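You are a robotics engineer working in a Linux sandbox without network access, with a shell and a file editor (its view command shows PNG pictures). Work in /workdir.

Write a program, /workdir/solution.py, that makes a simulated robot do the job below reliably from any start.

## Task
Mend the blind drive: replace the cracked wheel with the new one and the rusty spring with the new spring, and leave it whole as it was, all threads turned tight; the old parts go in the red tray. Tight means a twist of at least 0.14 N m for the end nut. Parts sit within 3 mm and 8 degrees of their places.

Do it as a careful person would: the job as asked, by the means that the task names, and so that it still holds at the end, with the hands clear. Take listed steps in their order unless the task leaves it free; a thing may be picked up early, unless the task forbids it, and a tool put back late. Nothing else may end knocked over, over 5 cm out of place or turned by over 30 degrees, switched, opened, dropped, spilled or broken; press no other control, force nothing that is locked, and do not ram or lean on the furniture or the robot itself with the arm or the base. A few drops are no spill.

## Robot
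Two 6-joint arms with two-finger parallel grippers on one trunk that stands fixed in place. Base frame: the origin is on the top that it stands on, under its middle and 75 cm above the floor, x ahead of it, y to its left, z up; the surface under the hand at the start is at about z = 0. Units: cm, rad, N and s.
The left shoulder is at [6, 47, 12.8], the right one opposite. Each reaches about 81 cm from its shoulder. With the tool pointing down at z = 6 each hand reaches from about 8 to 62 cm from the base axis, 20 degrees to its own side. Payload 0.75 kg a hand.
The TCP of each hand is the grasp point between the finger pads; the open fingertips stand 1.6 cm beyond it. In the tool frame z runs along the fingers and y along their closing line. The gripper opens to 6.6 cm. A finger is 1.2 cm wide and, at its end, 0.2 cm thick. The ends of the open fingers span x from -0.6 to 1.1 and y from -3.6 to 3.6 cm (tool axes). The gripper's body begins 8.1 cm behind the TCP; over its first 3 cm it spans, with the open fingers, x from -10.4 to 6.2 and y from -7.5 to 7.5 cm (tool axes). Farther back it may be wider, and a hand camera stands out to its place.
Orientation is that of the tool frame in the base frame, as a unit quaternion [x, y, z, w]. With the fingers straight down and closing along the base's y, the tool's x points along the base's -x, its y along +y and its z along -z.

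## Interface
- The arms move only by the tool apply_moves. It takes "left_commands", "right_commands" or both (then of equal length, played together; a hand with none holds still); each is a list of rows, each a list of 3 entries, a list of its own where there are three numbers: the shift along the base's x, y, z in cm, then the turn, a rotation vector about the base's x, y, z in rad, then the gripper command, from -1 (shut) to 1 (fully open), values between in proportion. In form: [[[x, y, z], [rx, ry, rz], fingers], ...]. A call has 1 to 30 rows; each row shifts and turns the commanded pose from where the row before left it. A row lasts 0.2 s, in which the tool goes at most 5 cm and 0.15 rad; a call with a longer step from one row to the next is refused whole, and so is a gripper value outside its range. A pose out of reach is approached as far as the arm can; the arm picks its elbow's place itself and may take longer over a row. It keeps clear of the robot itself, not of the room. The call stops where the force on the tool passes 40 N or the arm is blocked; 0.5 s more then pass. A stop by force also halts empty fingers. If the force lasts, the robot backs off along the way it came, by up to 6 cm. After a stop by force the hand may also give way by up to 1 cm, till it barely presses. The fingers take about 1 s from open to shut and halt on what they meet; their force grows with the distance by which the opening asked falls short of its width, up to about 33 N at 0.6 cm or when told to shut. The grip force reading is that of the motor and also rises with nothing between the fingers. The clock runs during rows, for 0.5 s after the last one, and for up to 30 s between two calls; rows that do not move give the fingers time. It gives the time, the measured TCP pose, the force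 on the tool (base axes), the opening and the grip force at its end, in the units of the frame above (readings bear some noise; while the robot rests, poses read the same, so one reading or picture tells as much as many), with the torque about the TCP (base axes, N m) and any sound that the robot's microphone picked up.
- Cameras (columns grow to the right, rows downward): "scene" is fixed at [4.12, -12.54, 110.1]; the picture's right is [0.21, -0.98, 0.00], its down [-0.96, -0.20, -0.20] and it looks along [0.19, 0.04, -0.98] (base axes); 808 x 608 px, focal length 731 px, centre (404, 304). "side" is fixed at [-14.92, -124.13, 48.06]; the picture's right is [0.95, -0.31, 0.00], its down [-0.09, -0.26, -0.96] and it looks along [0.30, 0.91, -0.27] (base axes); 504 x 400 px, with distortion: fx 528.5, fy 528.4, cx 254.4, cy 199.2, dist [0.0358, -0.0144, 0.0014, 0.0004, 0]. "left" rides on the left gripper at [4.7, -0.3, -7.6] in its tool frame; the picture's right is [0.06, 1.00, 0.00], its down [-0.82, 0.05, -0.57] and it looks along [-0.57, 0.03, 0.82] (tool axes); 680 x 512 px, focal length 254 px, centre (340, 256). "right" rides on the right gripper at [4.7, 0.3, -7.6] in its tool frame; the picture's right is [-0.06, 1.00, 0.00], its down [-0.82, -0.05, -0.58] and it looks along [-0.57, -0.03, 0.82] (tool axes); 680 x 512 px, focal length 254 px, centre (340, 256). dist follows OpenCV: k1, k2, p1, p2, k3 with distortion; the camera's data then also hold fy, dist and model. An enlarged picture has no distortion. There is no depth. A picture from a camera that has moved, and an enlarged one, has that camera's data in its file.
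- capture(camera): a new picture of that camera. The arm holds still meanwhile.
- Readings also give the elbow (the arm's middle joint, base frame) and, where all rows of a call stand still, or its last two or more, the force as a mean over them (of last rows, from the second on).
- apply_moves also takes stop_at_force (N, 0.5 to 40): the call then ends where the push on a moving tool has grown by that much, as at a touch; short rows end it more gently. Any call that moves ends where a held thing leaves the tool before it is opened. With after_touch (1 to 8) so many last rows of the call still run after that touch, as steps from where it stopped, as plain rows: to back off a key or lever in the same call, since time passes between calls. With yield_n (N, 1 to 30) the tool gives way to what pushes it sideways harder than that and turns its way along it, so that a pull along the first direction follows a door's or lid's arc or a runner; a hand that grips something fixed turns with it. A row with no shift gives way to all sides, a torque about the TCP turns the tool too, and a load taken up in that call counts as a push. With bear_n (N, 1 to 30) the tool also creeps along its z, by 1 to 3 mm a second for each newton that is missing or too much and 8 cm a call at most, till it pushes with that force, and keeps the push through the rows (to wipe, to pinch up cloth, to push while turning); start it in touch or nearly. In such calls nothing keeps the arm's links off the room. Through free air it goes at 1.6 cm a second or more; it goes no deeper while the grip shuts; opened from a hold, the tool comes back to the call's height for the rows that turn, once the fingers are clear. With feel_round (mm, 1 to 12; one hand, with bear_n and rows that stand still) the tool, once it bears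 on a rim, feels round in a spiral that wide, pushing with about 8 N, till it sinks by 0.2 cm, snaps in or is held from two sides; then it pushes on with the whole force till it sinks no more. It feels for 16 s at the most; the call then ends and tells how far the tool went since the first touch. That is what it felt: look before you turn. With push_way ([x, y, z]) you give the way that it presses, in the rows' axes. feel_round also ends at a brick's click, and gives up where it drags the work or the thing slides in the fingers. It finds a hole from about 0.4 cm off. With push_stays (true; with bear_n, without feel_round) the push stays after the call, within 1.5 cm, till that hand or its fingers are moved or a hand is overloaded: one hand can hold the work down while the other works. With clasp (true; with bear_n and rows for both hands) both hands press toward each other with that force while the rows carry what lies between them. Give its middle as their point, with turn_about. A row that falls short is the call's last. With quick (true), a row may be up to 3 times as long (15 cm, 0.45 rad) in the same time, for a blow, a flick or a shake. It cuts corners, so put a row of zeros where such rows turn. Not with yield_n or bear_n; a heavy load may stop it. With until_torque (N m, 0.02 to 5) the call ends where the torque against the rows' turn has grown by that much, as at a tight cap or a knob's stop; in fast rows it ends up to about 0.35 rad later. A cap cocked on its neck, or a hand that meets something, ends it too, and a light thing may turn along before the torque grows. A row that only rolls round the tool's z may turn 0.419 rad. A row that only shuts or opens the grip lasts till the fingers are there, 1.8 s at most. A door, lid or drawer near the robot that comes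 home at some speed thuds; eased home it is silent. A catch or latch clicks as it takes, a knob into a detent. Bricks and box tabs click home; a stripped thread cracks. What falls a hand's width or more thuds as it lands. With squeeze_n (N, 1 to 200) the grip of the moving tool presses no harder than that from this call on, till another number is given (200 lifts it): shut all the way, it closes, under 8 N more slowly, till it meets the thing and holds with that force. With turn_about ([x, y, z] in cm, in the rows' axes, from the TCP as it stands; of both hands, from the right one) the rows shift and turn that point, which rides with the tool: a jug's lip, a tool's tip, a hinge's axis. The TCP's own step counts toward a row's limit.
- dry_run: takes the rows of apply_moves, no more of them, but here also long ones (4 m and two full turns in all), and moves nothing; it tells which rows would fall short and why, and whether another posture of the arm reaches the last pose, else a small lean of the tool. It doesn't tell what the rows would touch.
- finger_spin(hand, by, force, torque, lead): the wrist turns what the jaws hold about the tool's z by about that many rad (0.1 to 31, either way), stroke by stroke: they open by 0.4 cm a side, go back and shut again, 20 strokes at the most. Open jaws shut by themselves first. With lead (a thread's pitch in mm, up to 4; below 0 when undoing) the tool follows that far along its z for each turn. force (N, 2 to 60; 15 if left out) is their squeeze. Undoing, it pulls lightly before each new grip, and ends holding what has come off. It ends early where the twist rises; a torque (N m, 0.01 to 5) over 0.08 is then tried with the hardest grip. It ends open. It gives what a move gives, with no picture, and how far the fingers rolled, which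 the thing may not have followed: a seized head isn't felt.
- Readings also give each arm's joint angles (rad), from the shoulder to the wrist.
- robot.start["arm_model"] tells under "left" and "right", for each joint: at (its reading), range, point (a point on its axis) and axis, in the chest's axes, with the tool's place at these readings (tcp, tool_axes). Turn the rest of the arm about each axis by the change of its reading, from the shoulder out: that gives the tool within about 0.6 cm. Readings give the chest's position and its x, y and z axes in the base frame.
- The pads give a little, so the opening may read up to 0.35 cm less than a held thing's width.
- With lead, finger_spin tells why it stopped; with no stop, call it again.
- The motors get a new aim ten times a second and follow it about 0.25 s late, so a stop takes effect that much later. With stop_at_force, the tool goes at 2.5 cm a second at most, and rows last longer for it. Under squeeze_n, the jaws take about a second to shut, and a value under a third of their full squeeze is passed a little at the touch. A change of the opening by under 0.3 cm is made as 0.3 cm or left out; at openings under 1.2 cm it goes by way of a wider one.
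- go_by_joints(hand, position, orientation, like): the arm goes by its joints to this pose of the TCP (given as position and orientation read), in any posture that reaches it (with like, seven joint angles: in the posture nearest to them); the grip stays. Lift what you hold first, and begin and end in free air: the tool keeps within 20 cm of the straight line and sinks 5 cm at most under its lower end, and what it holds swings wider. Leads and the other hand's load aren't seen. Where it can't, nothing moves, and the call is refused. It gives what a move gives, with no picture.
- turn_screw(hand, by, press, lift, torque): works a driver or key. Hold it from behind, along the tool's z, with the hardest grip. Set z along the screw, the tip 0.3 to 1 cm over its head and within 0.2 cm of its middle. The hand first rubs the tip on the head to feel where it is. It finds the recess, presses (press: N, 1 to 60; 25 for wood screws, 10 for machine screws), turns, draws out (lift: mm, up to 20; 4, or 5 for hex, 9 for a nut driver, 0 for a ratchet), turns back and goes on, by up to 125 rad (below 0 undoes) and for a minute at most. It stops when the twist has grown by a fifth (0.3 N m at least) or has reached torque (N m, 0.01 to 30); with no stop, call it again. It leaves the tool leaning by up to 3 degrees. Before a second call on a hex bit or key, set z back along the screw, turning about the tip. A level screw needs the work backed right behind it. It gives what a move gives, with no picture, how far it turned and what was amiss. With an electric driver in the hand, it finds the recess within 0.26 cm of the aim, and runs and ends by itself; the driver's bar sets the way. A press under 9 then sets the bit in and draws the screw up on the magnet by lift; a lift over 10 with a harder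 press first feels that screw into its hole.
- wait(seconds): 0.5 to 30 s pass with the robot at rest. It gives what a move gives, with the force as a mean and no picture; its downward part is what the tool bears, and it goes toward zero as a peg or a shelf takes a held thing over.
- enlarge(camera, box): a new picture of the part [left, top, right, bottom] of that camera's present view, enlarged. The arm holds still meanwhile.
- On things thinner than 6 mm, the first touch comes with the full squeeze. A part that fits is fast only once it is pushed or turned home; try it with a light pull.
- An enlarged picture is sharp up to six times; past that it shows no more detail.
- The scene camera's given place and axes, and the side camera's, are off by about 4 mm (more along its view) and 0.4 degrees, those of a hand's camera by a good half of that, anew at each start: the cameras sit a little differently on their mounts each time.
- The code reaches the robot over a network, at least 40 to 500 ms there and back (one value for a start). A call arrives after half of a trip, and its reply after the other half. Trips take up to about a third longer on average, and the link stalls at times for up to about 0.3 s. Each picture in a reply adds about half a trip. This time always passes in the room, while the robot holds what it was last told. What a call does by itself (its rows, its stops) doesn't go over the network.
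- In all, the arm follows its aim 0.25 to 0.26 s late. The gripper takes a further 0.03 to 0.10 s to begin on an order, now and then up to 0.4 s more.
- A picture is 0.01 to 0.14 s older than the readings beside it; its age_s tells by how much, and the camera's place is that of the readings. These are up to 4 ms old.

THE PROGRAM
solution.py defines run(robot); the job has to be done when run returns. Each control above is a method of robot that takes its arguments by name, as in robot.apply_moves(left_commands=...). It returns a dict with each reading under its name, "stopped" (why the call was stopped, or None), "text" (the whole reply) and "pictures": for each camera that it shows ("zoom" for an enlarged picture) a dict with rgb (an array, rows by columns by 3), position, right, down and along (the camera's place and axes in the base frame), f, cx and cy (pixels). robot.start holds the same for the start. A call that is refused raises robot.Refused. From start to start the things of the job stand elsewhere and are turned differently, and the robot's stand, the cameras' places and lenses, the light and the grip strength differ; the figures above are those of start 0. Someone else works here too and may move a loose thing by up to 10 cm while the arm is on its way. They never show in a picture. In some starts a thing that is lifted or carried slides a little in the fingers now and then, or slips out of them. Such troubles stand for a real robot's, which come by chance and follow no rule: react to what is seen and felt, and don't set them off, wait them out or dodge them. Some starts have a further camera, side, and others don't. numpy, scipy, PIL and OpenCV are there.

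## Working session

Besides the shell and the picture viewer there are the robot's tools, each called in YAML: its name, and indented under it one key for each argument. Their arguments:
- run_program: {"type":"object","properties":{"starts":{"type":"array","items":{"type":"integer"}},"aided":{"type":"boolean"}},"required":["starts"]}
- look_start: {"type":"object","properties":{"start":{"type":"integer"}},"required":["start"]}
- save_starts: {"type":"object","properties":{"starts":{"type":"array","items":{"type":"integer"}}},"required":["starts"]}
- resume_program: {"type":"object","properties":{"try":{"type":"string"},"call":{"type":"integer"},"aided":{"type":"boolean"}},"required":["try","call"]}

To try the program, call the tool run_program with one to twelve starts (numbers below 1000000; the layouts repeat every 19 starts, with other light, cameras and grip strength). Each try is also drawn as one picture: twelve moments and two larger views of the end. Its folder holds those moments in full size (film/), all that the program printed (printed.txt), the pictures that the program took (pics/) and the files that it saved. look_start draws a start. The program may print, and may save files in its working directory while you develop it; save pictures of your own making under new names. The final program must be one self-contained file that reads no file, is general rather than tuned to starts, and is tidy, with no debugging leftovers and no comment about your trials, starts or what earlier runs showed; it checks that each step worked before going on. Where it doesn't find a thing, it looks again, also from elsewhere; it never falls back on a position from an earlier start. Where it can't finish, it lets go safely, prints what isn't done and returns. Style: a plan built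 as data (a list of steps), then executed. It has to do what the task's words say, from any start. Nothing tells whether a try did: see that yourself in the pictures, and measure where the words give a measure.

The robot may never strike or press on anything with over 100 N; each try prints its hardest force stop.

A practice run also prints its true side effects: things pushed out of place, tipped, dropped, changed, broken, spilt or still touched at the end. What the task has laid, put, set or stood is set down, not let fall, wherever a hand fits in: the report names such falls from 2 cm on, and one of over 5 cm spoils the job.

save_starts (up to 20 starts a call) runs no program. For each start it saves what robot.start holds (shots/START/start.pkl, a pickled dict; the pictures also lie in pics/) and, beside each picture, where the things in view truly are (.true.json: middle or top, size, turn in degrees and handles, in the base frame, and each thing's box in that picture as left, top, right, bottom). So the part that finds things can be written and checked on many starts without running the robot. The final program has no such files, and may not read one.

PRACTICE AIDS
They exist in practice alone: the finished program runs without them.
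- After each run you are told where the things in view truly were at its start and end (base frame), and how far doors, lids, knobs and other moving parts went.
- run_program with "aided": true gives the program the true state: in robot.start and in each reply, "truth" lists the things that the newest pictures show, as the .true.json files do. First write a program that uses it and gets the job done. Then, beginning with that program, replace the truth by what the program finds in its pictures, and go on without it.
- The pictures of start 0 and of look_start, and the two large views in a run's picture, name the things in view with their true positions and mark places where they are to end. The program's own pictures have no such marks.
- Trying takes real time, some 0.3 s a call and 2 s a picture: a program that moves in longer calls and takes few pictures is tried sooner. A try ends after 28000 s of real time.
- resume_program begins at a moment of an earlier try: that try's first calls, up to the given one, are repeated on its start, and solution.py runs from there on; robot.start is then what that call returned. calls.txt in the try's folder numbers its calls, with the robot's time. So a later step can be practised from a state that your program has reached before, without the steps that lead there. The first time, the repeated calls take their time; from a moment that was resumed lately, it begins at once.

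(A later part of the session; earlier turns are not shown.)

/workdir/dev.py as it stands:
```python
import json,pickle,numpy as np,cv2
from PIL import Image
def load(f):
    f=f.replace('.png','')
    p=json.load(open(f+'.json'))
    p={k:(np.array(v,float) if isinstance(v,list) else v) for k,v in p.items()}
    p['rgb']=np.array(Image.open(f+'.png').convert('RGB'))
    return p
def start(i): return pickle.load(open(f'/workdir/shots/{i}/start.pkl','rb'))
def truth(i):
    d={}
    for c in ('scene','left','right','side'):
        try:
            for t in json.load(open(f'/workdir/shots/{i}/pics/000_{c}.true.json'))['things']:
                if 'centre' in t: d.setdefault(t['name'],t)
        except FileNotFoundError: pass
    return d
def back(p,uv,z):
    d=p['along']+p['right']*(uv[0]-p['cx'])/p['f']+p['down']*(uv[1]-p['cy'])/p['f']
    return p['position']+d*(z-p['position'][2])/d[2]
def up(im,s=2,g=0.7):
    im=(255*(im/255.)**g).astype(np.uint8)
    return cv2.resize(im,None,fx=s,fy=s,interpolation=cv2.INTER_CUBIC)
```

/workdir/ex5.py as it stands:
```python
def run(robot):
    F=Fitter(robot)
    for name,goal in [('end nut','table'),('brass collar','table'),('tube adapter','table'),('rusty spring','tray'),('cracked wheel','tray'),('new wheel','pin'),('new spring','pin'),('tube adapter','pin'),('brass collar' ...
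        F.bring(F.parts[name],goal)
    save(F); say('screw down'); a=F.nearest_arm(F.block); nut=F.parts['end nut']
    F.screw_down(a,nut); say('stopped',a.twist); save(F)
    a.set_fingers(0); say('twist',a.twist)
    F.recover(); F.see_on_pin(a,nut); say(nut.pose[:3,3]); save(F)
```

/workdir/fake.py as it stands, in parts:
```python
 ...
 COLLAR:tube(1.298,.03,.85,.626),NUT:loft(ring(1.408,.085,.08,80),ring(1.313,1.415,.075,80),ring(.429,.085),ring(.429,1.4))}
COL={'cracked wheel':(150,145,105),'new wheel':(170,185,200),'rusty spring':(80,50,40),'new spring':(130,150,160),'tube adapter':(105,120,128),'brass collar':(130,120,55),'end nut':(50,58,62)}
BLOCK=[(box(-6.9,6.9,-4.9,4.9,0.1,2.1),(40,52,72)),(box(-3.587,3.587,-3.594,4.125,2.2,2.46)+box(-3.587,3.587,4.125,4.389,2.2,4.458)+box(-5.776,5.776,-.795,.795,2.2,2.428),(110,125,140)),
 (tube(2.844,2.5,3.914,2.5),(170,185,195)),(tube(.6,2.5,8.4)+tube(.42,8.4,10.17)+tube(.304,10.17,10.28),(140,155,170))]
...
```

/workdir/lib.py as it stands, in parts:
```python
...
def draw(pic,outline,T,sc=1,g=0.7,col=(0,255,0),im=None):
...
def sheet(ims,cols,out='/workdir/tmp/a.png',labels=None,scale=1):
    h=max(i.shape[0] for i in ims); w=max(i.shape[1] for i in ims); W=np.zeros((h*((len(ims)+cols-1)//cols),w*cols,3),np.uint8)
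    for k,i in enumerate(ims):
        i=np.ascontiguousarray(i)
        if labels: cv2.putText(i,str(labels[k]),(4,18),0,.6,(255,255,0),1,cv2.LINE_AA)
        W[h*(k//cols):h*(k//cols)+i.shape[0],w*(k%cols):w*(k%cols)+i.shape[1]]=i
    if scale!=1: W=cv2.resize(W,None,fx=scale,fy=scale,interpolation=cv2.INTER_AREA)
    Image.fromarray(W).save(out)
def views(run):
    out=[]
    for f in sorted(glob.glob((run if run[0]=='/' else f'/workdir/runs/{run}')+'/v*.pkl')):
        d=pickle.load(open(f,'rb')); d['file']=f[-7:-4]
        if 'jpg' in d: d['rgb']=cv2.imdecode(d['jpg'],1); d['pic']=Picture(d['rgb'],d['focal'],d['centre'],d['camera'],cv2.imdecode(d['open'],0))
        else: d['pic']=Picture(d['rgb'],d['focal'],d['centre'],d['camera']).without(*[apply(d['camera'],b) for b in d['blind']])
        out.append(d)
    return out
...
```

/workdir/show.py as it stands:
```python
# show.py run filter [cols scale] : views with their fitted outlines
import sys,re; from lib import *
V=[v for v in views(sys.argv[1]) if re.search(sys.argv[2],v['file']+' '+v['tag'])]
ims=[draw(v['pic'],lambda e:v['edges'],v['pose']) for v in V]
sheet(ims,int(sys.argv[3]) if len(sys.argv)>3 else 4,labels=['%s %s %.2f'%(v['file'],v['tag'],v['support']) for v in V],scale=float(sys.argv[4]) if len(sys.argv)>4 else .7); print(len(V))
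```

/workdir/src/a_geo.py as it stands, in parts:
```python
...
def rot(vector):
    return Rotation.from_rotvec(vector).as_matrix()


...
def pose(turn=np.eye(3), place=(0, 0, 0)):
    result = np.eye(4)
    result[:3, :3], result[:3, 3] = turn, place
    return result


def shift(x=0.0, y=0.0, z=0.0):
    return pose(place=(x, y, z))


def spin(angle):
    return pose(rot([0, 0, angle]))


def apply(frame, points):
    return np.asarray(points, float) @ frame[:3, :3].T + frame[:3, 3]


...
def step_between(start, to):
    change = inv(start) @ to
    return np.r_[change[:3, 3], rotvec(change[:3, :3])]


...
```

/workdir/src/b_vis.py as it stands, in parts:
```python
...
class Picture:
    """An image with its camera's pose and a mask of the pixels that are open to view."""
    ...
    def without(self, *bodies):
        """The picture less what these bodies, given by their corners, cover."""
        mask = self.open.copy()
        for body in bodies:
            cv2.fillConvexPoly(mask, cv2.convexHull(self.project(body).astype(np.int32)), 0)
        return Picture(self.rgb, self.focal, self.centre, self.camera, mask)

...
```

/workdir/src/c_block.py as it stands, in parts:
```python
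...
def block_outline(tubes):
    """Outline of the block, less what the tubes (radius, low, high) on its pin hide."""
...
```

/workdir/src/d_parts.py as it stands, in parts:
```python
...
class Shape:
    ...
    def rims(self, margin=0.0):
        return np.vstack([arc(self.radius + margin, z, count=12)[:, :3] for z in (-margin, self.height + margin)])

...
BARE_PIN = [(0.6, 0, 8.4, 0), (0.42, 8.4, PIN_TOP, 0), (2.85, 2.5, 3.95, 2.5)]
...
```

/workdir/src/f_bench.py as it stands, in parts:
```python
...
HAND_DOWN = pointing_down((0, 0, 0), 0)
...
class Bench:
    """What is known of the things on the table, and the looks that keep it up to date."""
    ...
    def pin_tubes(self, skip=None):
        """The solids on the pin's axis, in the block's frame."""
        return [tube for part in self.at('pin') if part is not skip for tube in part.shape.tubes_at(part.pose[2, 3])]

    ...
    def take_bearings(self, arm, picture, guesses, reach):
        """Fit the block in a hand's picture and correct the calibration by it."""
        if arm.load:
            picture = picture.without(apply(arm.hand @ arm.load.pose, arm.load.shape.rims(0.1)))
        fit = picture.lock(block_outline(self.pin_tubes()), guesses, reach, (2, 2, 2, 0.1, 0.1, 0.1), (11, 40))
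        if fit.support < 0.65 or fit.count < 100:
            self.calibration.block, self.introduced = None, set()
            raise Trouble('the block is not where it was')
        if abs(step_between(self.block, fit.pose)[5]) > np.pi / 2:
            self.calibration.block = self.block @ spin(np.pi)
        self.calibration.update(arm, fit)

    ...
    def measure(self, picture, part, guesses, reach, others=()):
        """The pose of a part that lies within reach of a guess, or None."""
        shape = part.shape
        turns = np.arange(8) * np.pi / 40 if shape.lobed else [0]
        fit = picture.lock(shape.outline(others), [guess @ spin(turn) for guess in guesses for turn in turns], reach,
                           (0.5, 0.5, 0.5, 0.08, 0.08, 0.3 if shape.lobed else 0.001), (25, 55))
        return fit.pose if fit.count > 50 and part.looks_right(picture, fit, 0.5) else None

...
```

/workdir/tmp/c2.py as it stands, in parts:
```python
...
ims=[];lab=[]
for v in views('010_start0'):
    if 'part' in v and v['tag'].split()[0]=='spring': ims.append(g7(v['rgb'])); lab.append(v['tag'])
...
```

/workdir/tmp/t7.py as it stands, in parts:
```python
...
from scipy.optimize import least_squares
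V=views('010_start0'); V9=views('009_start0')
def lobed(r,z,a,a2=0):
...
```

View /workdir/tmp/a.png

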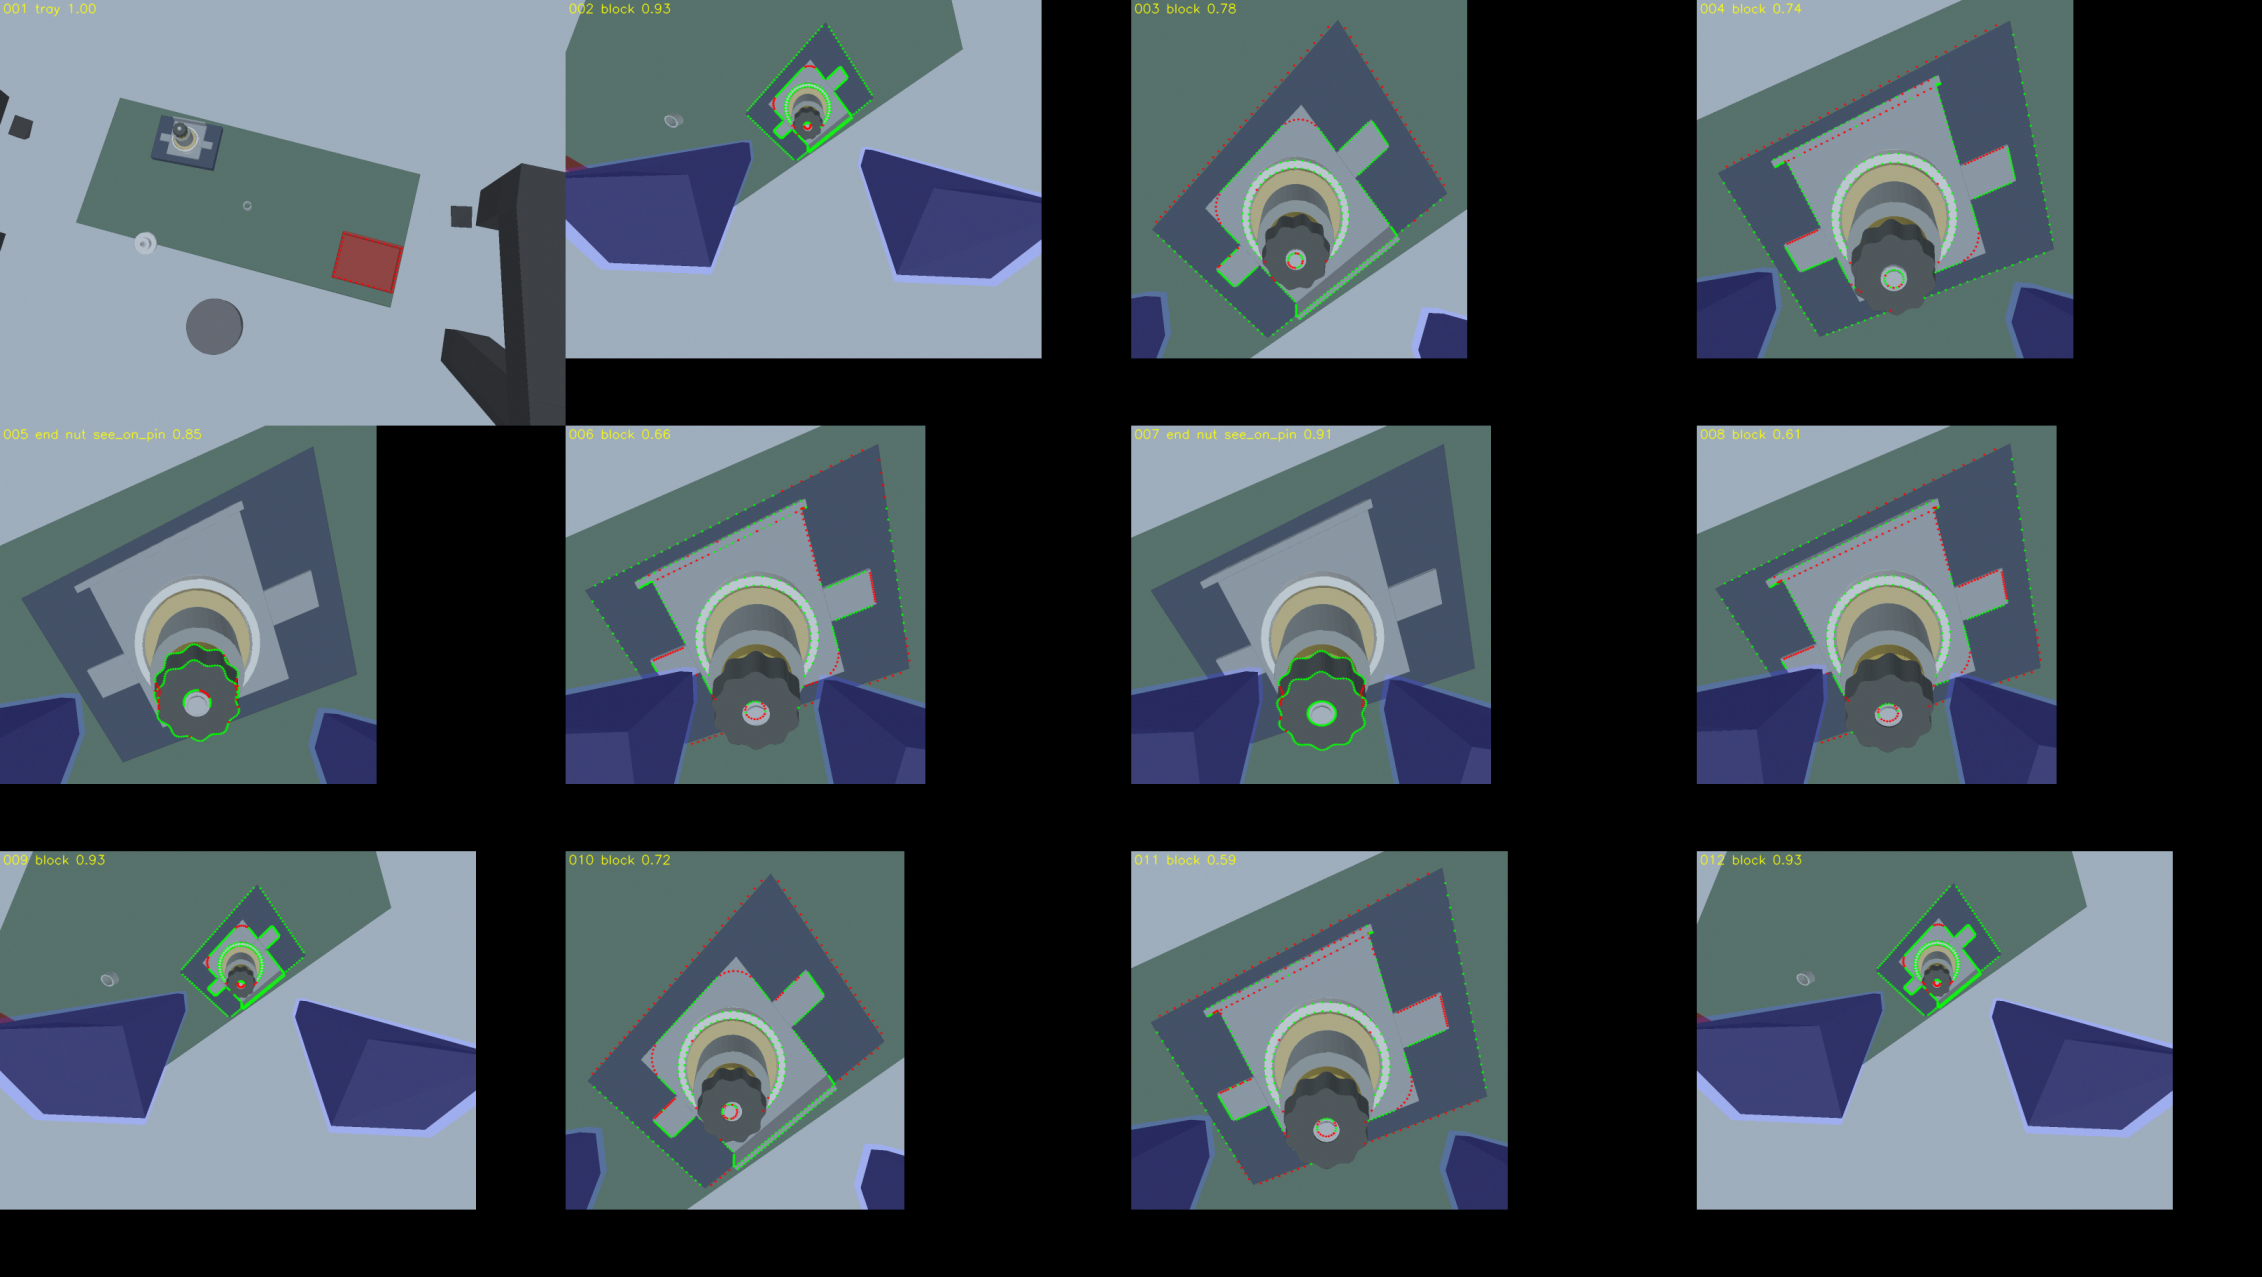

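```bash
cd /workdir && sed -i 's/fit.support < 0.65 or fit.count < 100/fit.support < 0.5 or fit.count < 100/' src/f_bench.py && sed -i 's/box(-6.9,6.9,-4.9,4.9,0.1,2.1)/box(-6.94,6.94,-4.94,4.94,0.06,2.13)/; s/box(-3.587,3.587,-3.594,4.125,2.2,2.46)/box(-3.587,3.587,-3.594,4.125,2.45,2.46)/; s/box(-5.776,5.776,-.795,.795,2.2,2.428)/box(-5.776,5.776,-.795,.795,2.42,2.428)/' fake.py && cat > tmp/c5.py <<'EOF'
import sys; sys.path.insert(0,'/workdir')
from lib import *
class R: start=start(0)
B=Bench(R); N=dict(nut='end nut',collar='brass collar',adapter='tube adapter',spring='rusty spring',wheel='cracked wheel')
L=Picture.lock; last=[]
def lock(s,o,*a): f=L(s,o,*a); last[:]=[f,o]; return f
Picture.lock=lock; ims=[];lab=[]
def rep(tag,pic,T):
    f=last[0]; print('   ',tag,'%.2f %d'%(f.support,f.count),None if T is None else ((inv(v['block'])@T)[:3,3].round(2),np.degrees(T[:2,2]).round(1))); ims.append(draw(pic,last[1],f.pose)); lab.append(tag)
for v in views('009_start0')[1:]+views('010_start0'):
    t=v['tag'].split(); pic=v['pic']
    if t[-1] in('b','c','d','e','open'): part=B.parts['end nut']
    elif t[-1] in('above','lifted'): part=B.parts[N[t[0]]]
    else: continue
    if t[-1]=='lifted':
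        part.place='hand'; G=v['hand']@shift(z=part.shape.hold)@HAND_DOWN; p2=pic.without(apply(G,part.shape.rims(.1)))
    else: p2=pic
    f=p2.lock(block_outline(B.pin_tubes()),[v['block']@spin(t) for t in(-.05,0,.05)],1.5,(2,2,2,.1,.1,.1),(11,40)); print(v['file'],v['tag'],'%.2f %d'%(f.support,f.count),step_between(v['block']@shift(z=10),f.pose@shift(z=10))*[10,10,10,57,57,57],pic.size)
    if t[-1]=='lifted':
        part.pose=inv(v['hand'])@G
        slides = [shift(z=z) @ part.pose @ pose(rot(inv(part.pose)[:3, 1] * tilt)) for z in (0, 0.5) for tilt in (-0.2, 0, 0.2)]
        T=B.measure(pic,part,[v['hand']@s for s in slides],.6); rep(v['tag'],pic,T)
        if T is not None: print('      in hand',(inv(v['hand'])@T)[:3,3]-[0,0,part.shape.hold])
    else:
        h=part.pose[2,3]; T=B.measure(pic,part,[v['block']@part.pose],.3,[(r,l-h,u-h,b) for r,l,u,b in BARE_PIN]); rep(v['tag'],pic,T)
        if T is not None: part.pose=inv(v['block'])@T
sheet(ims[-12:],4,labels=lab[-12:],scale=.7)
EOF
python3 tmp/c5.py
```

```text
002 b 0.98 409 [-0.035  0.002 -0.05   0.007 -0.029 -0.012] [680 512]
    b 0.76 172 (array([ 0.02, -0.05,  8.88]), array([-0.8, -0.3]))
003 c 0.90 361 [ 0.179 -0.144 -0.064  0.1    0.135 -0.016] [680 512]
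    c 0.80 198 (array([ 0.01, -0.02,  8.62]), array([ 0.2, -0.7]))
004 d 0.88 357 [-0.067 -0.143 -0.184  0.112 -0.043  0.034] [680 512]
    d 0.86 196 (array([-0.  , -0.01,  8.61]), array([-0.7,  0.2]))
005 e 0.84 294 [-0.015 -0.106 -0.02   0.086 -0.015  0.001] [680 512]
    e 0.78 179 (array([-0.  , -0.01,  8.61]), array([-0.4,  0.2]))
008 open 0.83 288 [-0.024 -0.037 -0.043  0.025 -0.022 -0.   ] [680 512]
    open 0.76 171 (array([-0.01, -0.01,  8.7 ]), array([-0.3, -0.2]))
010 open 0.87 315 [-0.041 -0.075 -0.111  0.058 -0.031 -0.009] [680 512]
    open 0.73 169 (array([-0.01, -0.  ,  8.83]), array([-0.4, -0. ]))
012 open 0.87 304 [ 0.024 -0.027  0.009  0.021  0.016 -0.006] [680 512]
    open 0.76 194 (array([-0.  , -0.01,  8.94]), array([-0.1,  0.1]))
014 open 0.85 305 [ 0.    -0.054 -0.057  0.04   0.    -0.007] [680 512]
    open 0.75 191 (array([0.  , 0.  , 9.05]), array([-0.4,  0.2]))
016 open 0.86 308 [ 0.045  0.016  0.088 -0.011  0.031 -0.003] [680 512]
    open 0.77 191 (array([0.01, 0.02, 9.2 ]), array([-0.6,  0.4]))
018 open 0.83 292 [ 0.023 -0.033 -0.094  0.026  0.012 -0.01 ] [680 512]
    open 0.78 194 (array([0.01, 0.03, 9.31]), array([-0.8,  0.4]))
020 open 0.88 303 [ 0.024 -0.023 -0.026  0.013  0.017 -0.006] [680 512]
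    open 0.84 210 (array([0.01, 0.06, 9.39]), array([-0.8,  0.4]))
001 nut lifted 0.98 296 [ 0.017  0.148  0.07  -0.111  0.012  0.001] [680 512]
    nut lifted 0.90 115 (array([ 0.05, -0.04, 12.3 ]), array([-0.5,  0. ]))
      in hand [-0.029  0.048  0.1  ]
005 collar above 0.97 399 [-0.015  0.042 -0.044 -0.027 -0.011 -0.003] [680 512]
    collar above 0.80 206 (array([-0.  ,  0.03,  7.62]), array([-0.1, -0.3]))
007 collar lifted 0.98 298 [ 0.054  0.102  0.014 -0.077  0.038  0.009] [680 512]
    collar lifted 0.89 157 (array([-0.09, -0.05, 12.37]), array([-0.6, -0.3]))
      in hand [0.004 0.051 0.063]
011 adapter above 0.99 404 [-0.042  0.012 -0.035 -0.006 -0.032 -0.007] [680 512]
    adapter above 0.74 93 (array([-0.01,  0.01,  4.18]), array([0.1, 0.1]))
013 adapter lifted 0.95 299 [ 0.047  0.169  0.049 -0.122  0.032  0.002] [680 512]
    adapter lifted 0.79 37 None
017 spring above 0.95 416 [-0.01  -0.013 -0.052  0.014 -0.008 -0.004] [680 512]
    spring above 0.75 101 (array([-0.01,  0.03,  5.19]), array([1.2, 0.4]))
019 spring lifted 0.97 335 [ 0.024  0.037  0.075 -0.033  0.017  0.004] [680 512]
    spring lifted 0.87 59 (array([-0.05,  0.01, 12.25]), array([ 0.6, -0.1]))
      in hand [0.057 0.059 0.137]
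023 wheel above 0.97 426 [-0.01   0.012 -0.023 -0.007 -0.008 -0.001] [680 512]
    wheel above 0.75 166 (array([-0.01,  0.01,  2.8 ]), array([-0.6, -0.9]))
025 wheel lifted 0.90 245 [-0.077  0.133  0.107 -0.1   -0.053 -0.005] [680 512]
    wheel lifted 0.88 121 (array([-0.13, -0.2 , 11.76]), array([-0.1, -0.2]))
      in hand [0.135 0.048 0.068]
```

View /workdir/tmp/a.png

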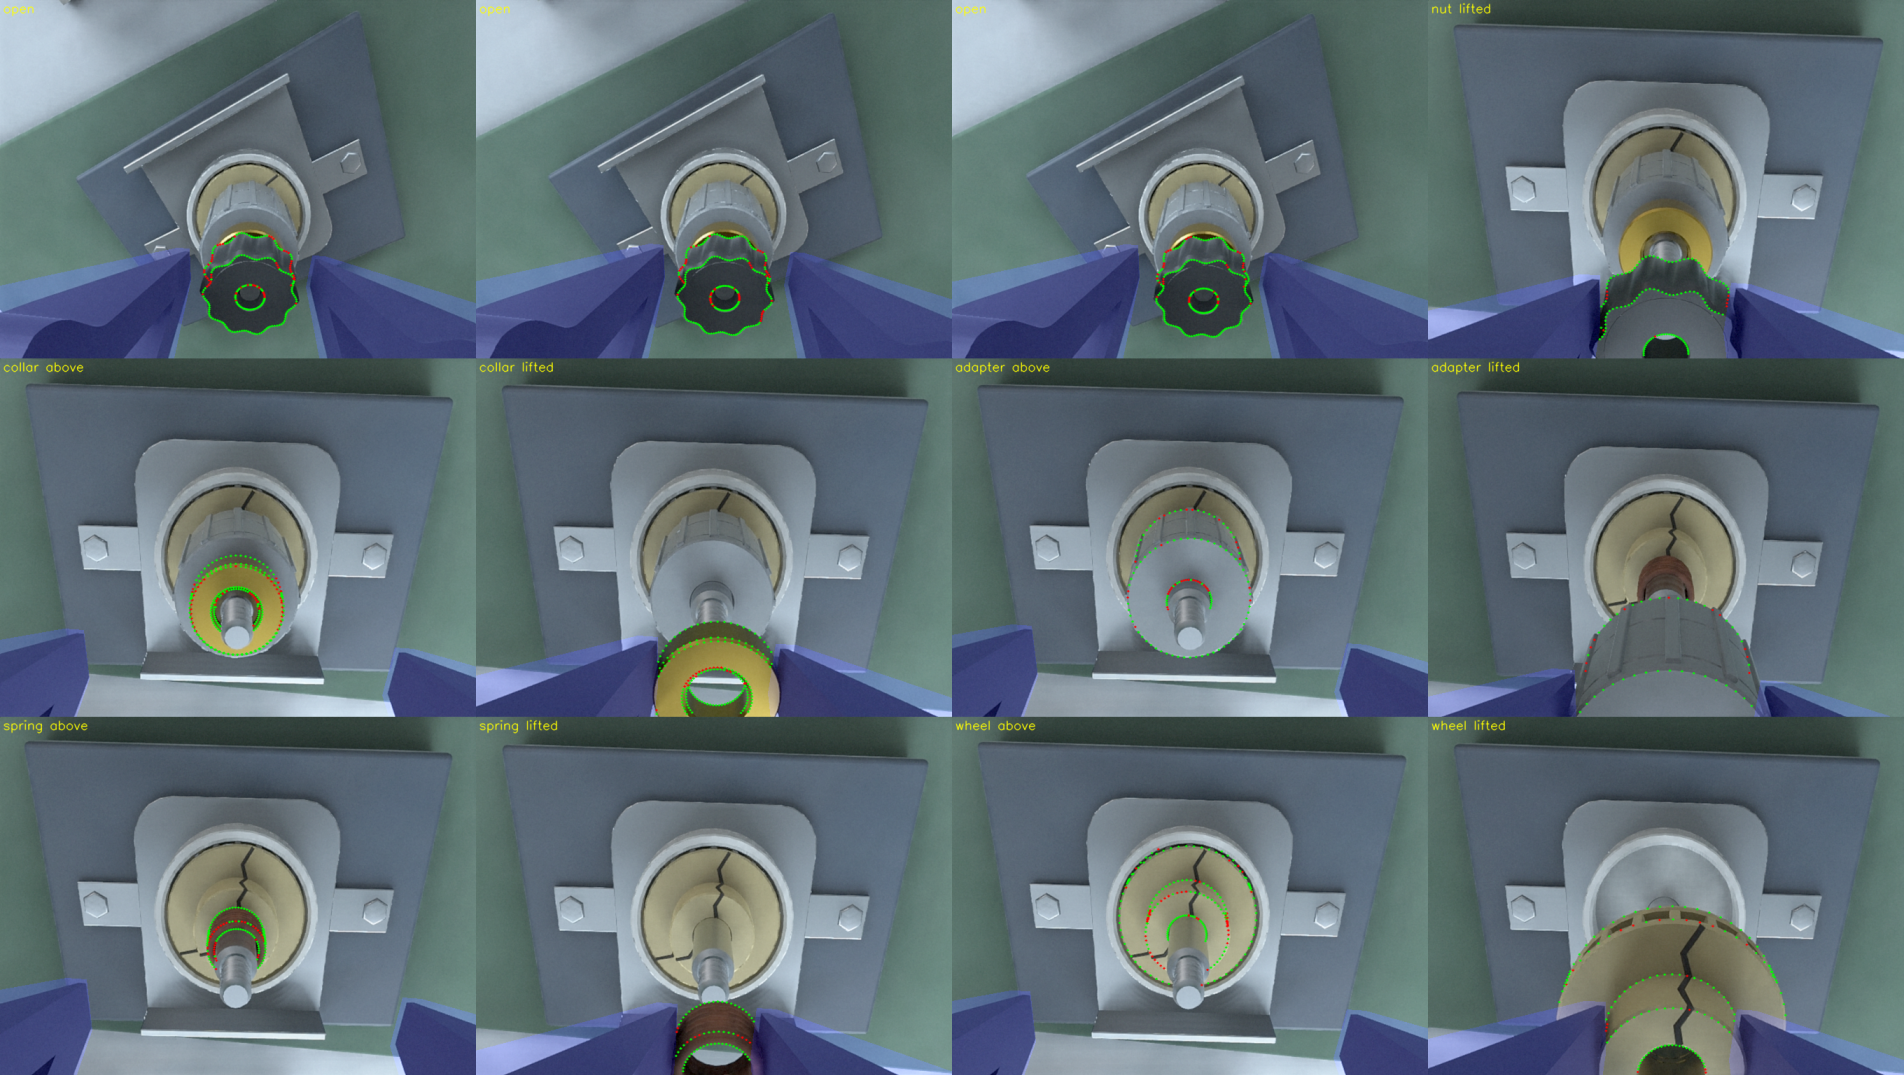

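```bash
cd /workdir && ls && wc -l src/*.py devkit.py ex5.py fake.py lib.py build.py show.py && cat src/a_geo.py src/b_vis.py
```

```text
arm.py
blk.py
build.py
dev.py
devkit.py
ex1.py
ex2.py
ex3.py
ex4.py
ex5.py
fake.py
fake0.py
kin.py
lib.py
mont.py
old
pics
runs
shots
show.py
solution.py
src
start0
tmp
vis.py
  135 src/a_geo.py
  215 src/b_vis.py
   80 src/c_block.py
   68 src/d_parts.py
  240 src/e_arm.py
  270 src/f_bench.py
  217 src/g_work.py
   72 devkit.py
    8 ex5.py
  153 fake.py
   35 lib.py
    5 build.py
    5 show.py
 1503 total
"""Mend the blind drive: strip the pin, bin the old wheel and spring, rebuild it with the new ones.

Lengths are in cm and angles in rad. Poses are 4 x 4 matrices. The origin of a part is the
middle of its underside; that of the block is where the pin's axis meets the mat.
"""
from dataclasses import dataclass
from itertools import product

import cv2
import numpy as np
from numpy.linalg import inv, norm
from scipy.spatial import cKDTree
from scipy.spatial.transform import Rotation


# ---------------------------------------------------------------- geometry

def rot(vector):
    return Rotation.from_rotvec(vector).as_matrix()


def rotvec(matrix):
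    return Rotation.from_matrix(matrix).as_rotvec()


def pose(turn=np.eye(3), place=(0, 0, 0)):
    result = np.eye(4)
    result[:3, :3], result[:3, 3] = turn, place
    return result


def shift(x=0.0, y=0.0, z=0.0):
    return pose(place=(x, y, z))


def spin(angle):
    return pose(rot([0, 0, angle]))


def apply(frame, points):
    return np.asarray(points, float) @ frame[:3, :3].T + frame[:3, 3]


def unit(vectors):
    return vectors / (norm(vectors, axis=-1, keepdims=True) + 1e-12)


def gap(to, start):
    """Shift and turn, in the common axes, that lead from one pose to another."""
    return np.r_[to[:3, 3] - start[:3, 3], rotvec(to[:3, :3] @ start[:3, :3].T)]


def nudged(frame, step):
    """The frame after a shift and turn in its own axes."""
    return frame @ pose(rot(step[3:]), step[:3])


def step_between(start, to):
    change = inv(start) @ to
    return np.r_[change[:3, 3], rotvec(change[:3, :3])]


def between(start, to, share):
    step = gap(to, start) * share
    return pose(rot(step[3:]) @ start[:3, :3], start[:3, 3] + step[:3])


def pointing_down(place, yaw):
    """Tool pose with the fingers down; at yaw 0 the hand camera is on the robot's side."""
    return pose(rot([0, 0, yaw]) @ rot([0, np.pi, 0]), place)


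def tilt_of(frame):
    return np.arccos(np.clip(frame[2, 2], -1, 1))


def upright(frame):
    """The frame stood straight, with its place and its turn about the vertical kept."""
    return shift(*frame[:3, 3]) @ spin(np.arctan2(frame[1, 0] - frame[0, 1], frame[0, 0] + frame[1, 1]))


def corners(low, high):
    return np.array(list(product(*zip(low, high))), float)


def grid(xs, ys):
    return np.stack(np.meshgrid(xs, ys, [0.0], indexing='ij'), -1)[:, :, 0]


def kalman(state, cover, slope, surprise, noise):
    gain = cover @ slope.T @ inv(slope @ cover @ slope.T + noise)
    cover = cover - gain @ slope @ cover
    return state + gain @ surprise, (cover + cover.T) / 2


class Chain:
    """Kinematics of one arm. On either side, a growing last angle turns a lowered hand anticlockwise."""
    JOINTS = [0, 1, 3, 4, 5, 6]

    def __init__(self, start, side):
        model = start['arm_model'][side]
        chest = pose(np.array(start['chest axes']).T, start['chest position'])
        tool_axes = Rotation.from_matrix(np.array(model['tool_axes']).T).as_matrix()
        self.tool = chest @ pose(tool_axes, model['tcp'])
        self.points = apply(chest, model['point'])[self.JOINTS]
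        axes = unit(np.array(model['axis'])[self.JOINTS] @ chest[:3, :3].T)
        self.signs = np.r_[np.ones(5), -np.sign(axes[5] @ self.tool[:3, 2])]
        self.axes, self.rest = axes * self.signs[:, None], self.joints_of(model['at'])

    def joints_of(self, readings):
        return np.array(readings)[self.JOINTS] * self.signs

    def forward(self, joints):
        """The tool's pose and its Jacobian."""
        frame, axes, points = np.eye(4), [], []
        turns = rot(self.axes * (joints - self.rest)[:, None])
        for axis, point, turn in zip(self.axes, self.points, turns):
            axes.append(frame[:3, :3] @ axis)
            points.append(apply(frame, point))
            frame = frame @ pose(turn, point - turn @ point)
        frame = frame @ self.tool
        return frame, np.hstack([np.cross(axes, frame[:3, 3] - np.array(points)), axes]).T

    def place(self, joints):
        return self.forward(joints)[0]

    def solve(self, goal, joints):
        for _ in range(40):
            frame, jacobian = self.forward(joints)
            miss = gap(goal, frame)
            if abs(miss).max() < 1e-5:
                break
            step = np.linalg.lstsq(jacobian, miss, rcond=None)[0]
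            joints = joints + step * min(1, 0.3 / abs(step).max())
        return joints
# ---------------------------------------------------------------- fitting outlines to pictures
# An outline is a function of the eye's place that gives the visible edge points of a thing,
# one a row: the point and the edge's direction, in the thing's own frame.

FEWEST_POINTS = 25


def line(start, end, step=0.25, trim=0.15):
    start, end = np.array(start, float), np.array(end, float)
    length = norm(end - start)
    shares = np.linspace(trim / length, 1 - trim / length, max(int(length / step), 2))[:, None]
    return np.hstack([start + shares * (end - start), 0 * shares + (end - start) / length])


def arc(radius, z, middle=(0, 0), start=0.0, sweep=2 * np.pi, count=48):
    angle = start + (np.arange(count) + 0.5) / count * sweep
    cos, sin = np.cos(angle), np.sin(angle)
    return np.stack([middle[0] + radius * cos, middle[1] + radius * sin, z + 0 * cos, -sin, cos, 0 * cos], 1)


def lobes(radius, z, depth, count=10):
    angle = (np.arange(120) + 0.5) / 120 * 2 * np.pi
    out = np.stack([np.cos(angle), np.sin(angle), 0 * angle], 1)
    reach, slope = radius + depth * np.cos(count * angle), -count * depth * np.sin(count * angle)
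    along = slope[:, None] * out + reach[:, None] * np.cross([0, 0, 1], out)
    return np.hstack([reach[:, None] * out + [0, 0, z], unit(along)])


def flanks(eye, radius, low, high):
    """The two lines along which a cylinder stands out against the ground."""
    away = np.hypot(*eye[:2])
    if away < 1.15 * radius:
        return np.zeros((0, 6))
    angles = np.arctan2(eye[1], eye[0]) + np.arccos(radius / away) * np.array([-1, 1])
    feet = radius * np.stack([np.cos(angles), np.sin(angles)], 1)
    return np.vstack([line((*foot, low), (*foot, high), 0.15, 0.1) for foot in feet])


def behind_box(eye, points, low, high):
    ray = points - eye + 1e-9
    a, b = (np.array(low) - eye) / ray, (np.array(high) - eye) / ray
    return np.maximum(np.minimum(a, b).max(1), 0) < np.minimum(np.maximum(a, b).min(1), 1)


def behind_tube(eye, points, radius, low, high, bore=0.0):
    ray = points - eye + 1e-9
    square, along = (ray[:, :2] ** 2).sum(1), ray[:, :2] @ eye[:2]

    def crossings(r):
        half = np.sqrt(np.maximum(along ** 2 - square * (eye[:2] @ eye[:2] - r * r), 0))
        return (-along - half) / square, (-along + half) / square

    a, b = (low + 0.02 - eye[2]) / ray[:, 2], (high - 0.02 - eye[2]) / ray[:, 2]
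    enter, leave = crossings(radius - 0.02)
    enter = np.maximum(np.maximum(enter, np.minimum(a, b)), 0)
    leave = np.minimum(np.minimum(leave, np.maximum(a, b)), 1)
    hidden = enter < leave
    if bore:
        bore_enter, bore_leave = crossings(bore + 0.02)
        hidden &= (bore_enter > enter) | (bore_leave < leave)
    return hidden


def colour_dot(a, b):
    """Product of two colour gradients that counts a change of hue more than one of brightness."""
    return (a * b).mean(-1) + 3 * ((a * b).mean(-1) - a.mean(-1) * b.mean(-1))


@dataclass
class Fit:
    pose: np.ndarray
    support: float = 0.0            # share of the outline that lies on edges
    count: int = 0                  # its points that do
    weight: np.ndarray = None       # information on the pose, in the thing's axes


class Picture:
    """An image with its camera's pose and a mask of the pixels that are open to view."""

    def __init__(self, rgb, focal, centre, camera, mask=None):
        self.rgb, self.focal, self.centre, self.camera = rgb, focal, np.array(centre, float), camera
        self.size = np.array(rgb.shape[1::-1])
        self.tone = cv2.GaussianBlur(np.sqrt(rgb.astype(np.float32) + 4) * 16, (0, 0), 0.7)
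        self.open = np.ones(rgb.shape[:2], np.uint8) if mask is None else mask

    @classmethod
    def of(cls, shot):
        axes = Rotation.from_matrix(np.array([shot['right'], shot['down'], shot['along']]).T).as_matrix()
        return cls(shot['rgb'], float(shot['f']), (shot['cx'] - 0.5, shot['cy'] - 0.5), pose(axes, shot['position']))

    def without(self, *bodies):
        """The picture less what these bodies, given by their corners, cover."""
        mask = self.open.copy()
        for body in bodies:
            cv2.fillConvexPoly(mask, cv2.convexHull(self.project(body).astype(np.int32)), 0)
        return Picture(self.rgb, self.focal, self.centre, self.camera, mask)

    def coarser(self, detail, place):
        """The picture shrunk to about so many pixels a cm at a place."""
        factor = self.focal / norm(place - self.camera[:3, 3]) / detail
        if factor < 1.2:
            return self
        rgb, mask = (cv2.resize(image, None, fx=1 / factor, fy=1 / factor, interpolation=cv2.INTER_AREA)
                     for image in (self.rgb, self.open))
        return Picture(rgb, self.focal / factor, (self.centre + 0.5) / factor - 0.5, self.camera, mask)

    def project(self, points):
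        seen = (points - self.camera[:3, 3]) @ self.camera[:3, :3]
        return self.centre + self.focal * seen[..., :2] / np.maximum(seen[..., 2:], 0.1)

    def sample(self, image, pixels):
        grid = pixels.astype(np.float32).reshape(len(pixels), -1, 2)
        values = cv2.remap(image, grid[..., 0], grid[..., 1], cv2.INTER_LINEAR, borderMode=cv2.BORDER_REPLICATE)
        return values.reshape(pixels.shape[:-1] + image.shape[2:])

    def shows(self, pixels):
        inside = ((pixels > 3) & (pixels < self.size - 4)).all(-1)
        return inside & (self.sample(self.open, pixels) > 0)

    def colours(self, points):
        """The colours at points, and which of these are in view."""
        pixels = self.project(points)
        return self.sample(self.rgb, pixels).astype(np.float32), self.shows(pixels)

    def eye(self, frame):
        return apply(inv(frame), self.camera[:3, 3])

    def trace(self, outline, frame):
        """Points of an outline that are in view, with their pixels and the edge normals there."""
        edges = outline(self.eye(frame))
        points = apply(frame, edges[:, :3])
        pixels = self.project(points)
        along = unit(self.project(points + 1e-3 * edges[:, 3:] @ frame[:3, :3].T) - pixels)
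        seen = self.shows(pixels) if len(edges) else np.zeros(0, bool)
        return edges[seen, :3], pixels[seen], along[seen, ::-1] * [-1, 1]

    def edges_across(self, pixels, normals, reach):
        """Offsets and strengths of the edges met along each normal."""
        steps, sideways = np.arange(-reach - 2, reach + 3.0), np.arange(-2, 3.0)
        grid = (pixels[:, None, None] + steps[:, None, None] * normals[:, None, None]
                + sideways[:, None] * (normals[:, ::-1] * [1, -1])[:, None, None])
        profile = self.sample(self.tone, grid).mean(2)
        slope = (profile[:, 2:] - profile[:, :-2]) / 2
        strength = np.sqrt(np.maximum(colour_dot(slope, slope), 0))
        before, here, after = strength[:, :-2], strength[:, 1:-1], strength[:, 2:]
        peak = (here > before) & (here >= after) & (here > 1.2)
        offset = steps[2:-2] + 0.5 * (before - after) / np.minimum(before - 2 * here + after, -1e-6)
        return offset * peak, here * peak

    def fit(self, outline, guess, reaches, spread):
        """Pull an outline onto the edges, searching less far (in pixels) in each round."""
        frame, prior = guess, np.diag(1 / np.array(spread, float) ** 2)
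        for reach in reaches:
            points, pixels, normals = self.trace(outline, frame)
            if len(points) < FEWEST_POINTS:
                return Fit(frame)
            offsets, strengths = self.edges_across(pixels, normals, reach + 1)
            view = inv(self.camera) @ frame
            seen = apply(view, points)
            pull = np.c_[normals, -(normals * seen[:, :2]).sum(1) / seen[:, 2]] * self.focal / seen[:, 2:]
            pull = pull @ view[:3, :3]
            slope = np.hstack([pull, np.cross(points, pull)])
            rows, step = np.arange(len(points)), np.zeros(6)
            for sigma in np.maximum(reach * np.array([0.7, 0.6, 0.5, 0.4, 0.35, 0.3]), 0.8):
                near = np.exp(-0.5 * ((offsets - (slope @ step)[:, None]) / sigma) ** 2)
                best = (np.sqrt(np.minimum(strengths, 25)) * near).argmax(1)
                offset, strength = offsets[rows, best], strengths[rows, best]
                miss = offset - slope @ step
                trust = strength / (strength + 3) / (1 + (miss / (0.6 * sigma)) ** 2) / max(sigma, 1) ** 2 / 2
                weight = slope.T @ (slope * trust[:, None]) + prior
                step = np.linalg.solve(weight, slope.T @ (trust * offset) + prior @ step_between(frame, guess))
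            frame = nudged(frame, step)
        good = (strength > 1.5) & (abs(offset - slope @ step) < 1.0)
        return Fit(frame, good.mean(), good.sum(), weight)

    def edge_field(self):
        """Edge direction at each pixel as a doubled-angle vector, so that the contrast's sign drops out."""
        gx, gy = (cv2.Sobel(self.tone, cv2.CV_32F, *order) / 8 for order in ((1, 0), (0, 1)))
        xx, yy, xy = colour_dot(gx, gx), colour_dot(gy, gy), colour_dot(gx, gy)
        return cv2.GaussianBlur(np.dstack([xx - yy, 2 * xy]) * (self.open / (xx + yy + 9))[..., None], (0, 0), 1.2)

    def slide(self, outline, guesses, reach):
        """Slide each guess in its own plane, by about reach cm at most; the best matches come first."""
        field, matches = self.edge_field(), []
        for frame in guesses:
            points, pixels, normals = self.trace(outline, frame)
            if len(points) < FEWEST_POINTS:
                continue
            view = inv(self.camera) @ frame
            middle = apply(view, points.mean(0))
            span = int(reach * self.focal / max(middle[2], 5)) + 1
            corner = np.floor(pixels.min(0)).astype(int)
            cells = np.round(pixels - corner).astype(int)
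            stencil = np.zeros((*(cells.max(0)[::-1] + 1), 2), np.float32)
            doubled = np.c_[normals[:, 0] ** 2 - normals[:, 1] ** 2, 2 * normals.prod(1)]
            np.add.at(stencil, (cells[:, 1], cells[:, 0]), doubled)
            window = cv2.warpAffine(field, np.float32([[1, 0, span - corner[0]], [0, 1, span - corner[1]]]),
                                    (stencil.shape[1] + 2 * span, stencil.shape[0] + 2 * span))
            scores = cv2.matchTemplate(window, stencil, cv2.TM_CCORR)
            row, column = np.unravel_index(scores.argmax(), scores.shape)
            ray = middle + np.array([column - span, row - span, 0]) * middle[2] / self.focal
            moved = ray * (view[:3, 2] @ middle) / (view[:3, 2] @ ray) - middle
            matches.append((scores.max(), self.camera @ shift(*moved) @ view))
        return [frame for _, frame in sorted(matches, key=lambda match: -match[0])]

    def search(self, outline, guesses, reach, spread, count):
        """The best fits of an outline within reach of the guesses, the best first."""
        starts = self.slide(outline, guesses, reach)[:count]
        return sorted((self.fit(outline, start, (6, 4, 3, 2), spread) for start in starts), key=lambda fit: -fit.count)

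    def lock(self, outline, guesses, reach, spread, details):
        """The best fit, found at the first of two details (pixels a cm) and refined at the second."""
        coarse, fine = (self.coarser(detail, guesses[0][:3, 3]) for detail in details)
        fits = coarse.search(outline, guesses, reach, spread, 5)
        return fine.fit(outline, fits[0].pose, (5, 4, 3, 2), spread) if fits else Fit(guesses[0])
```

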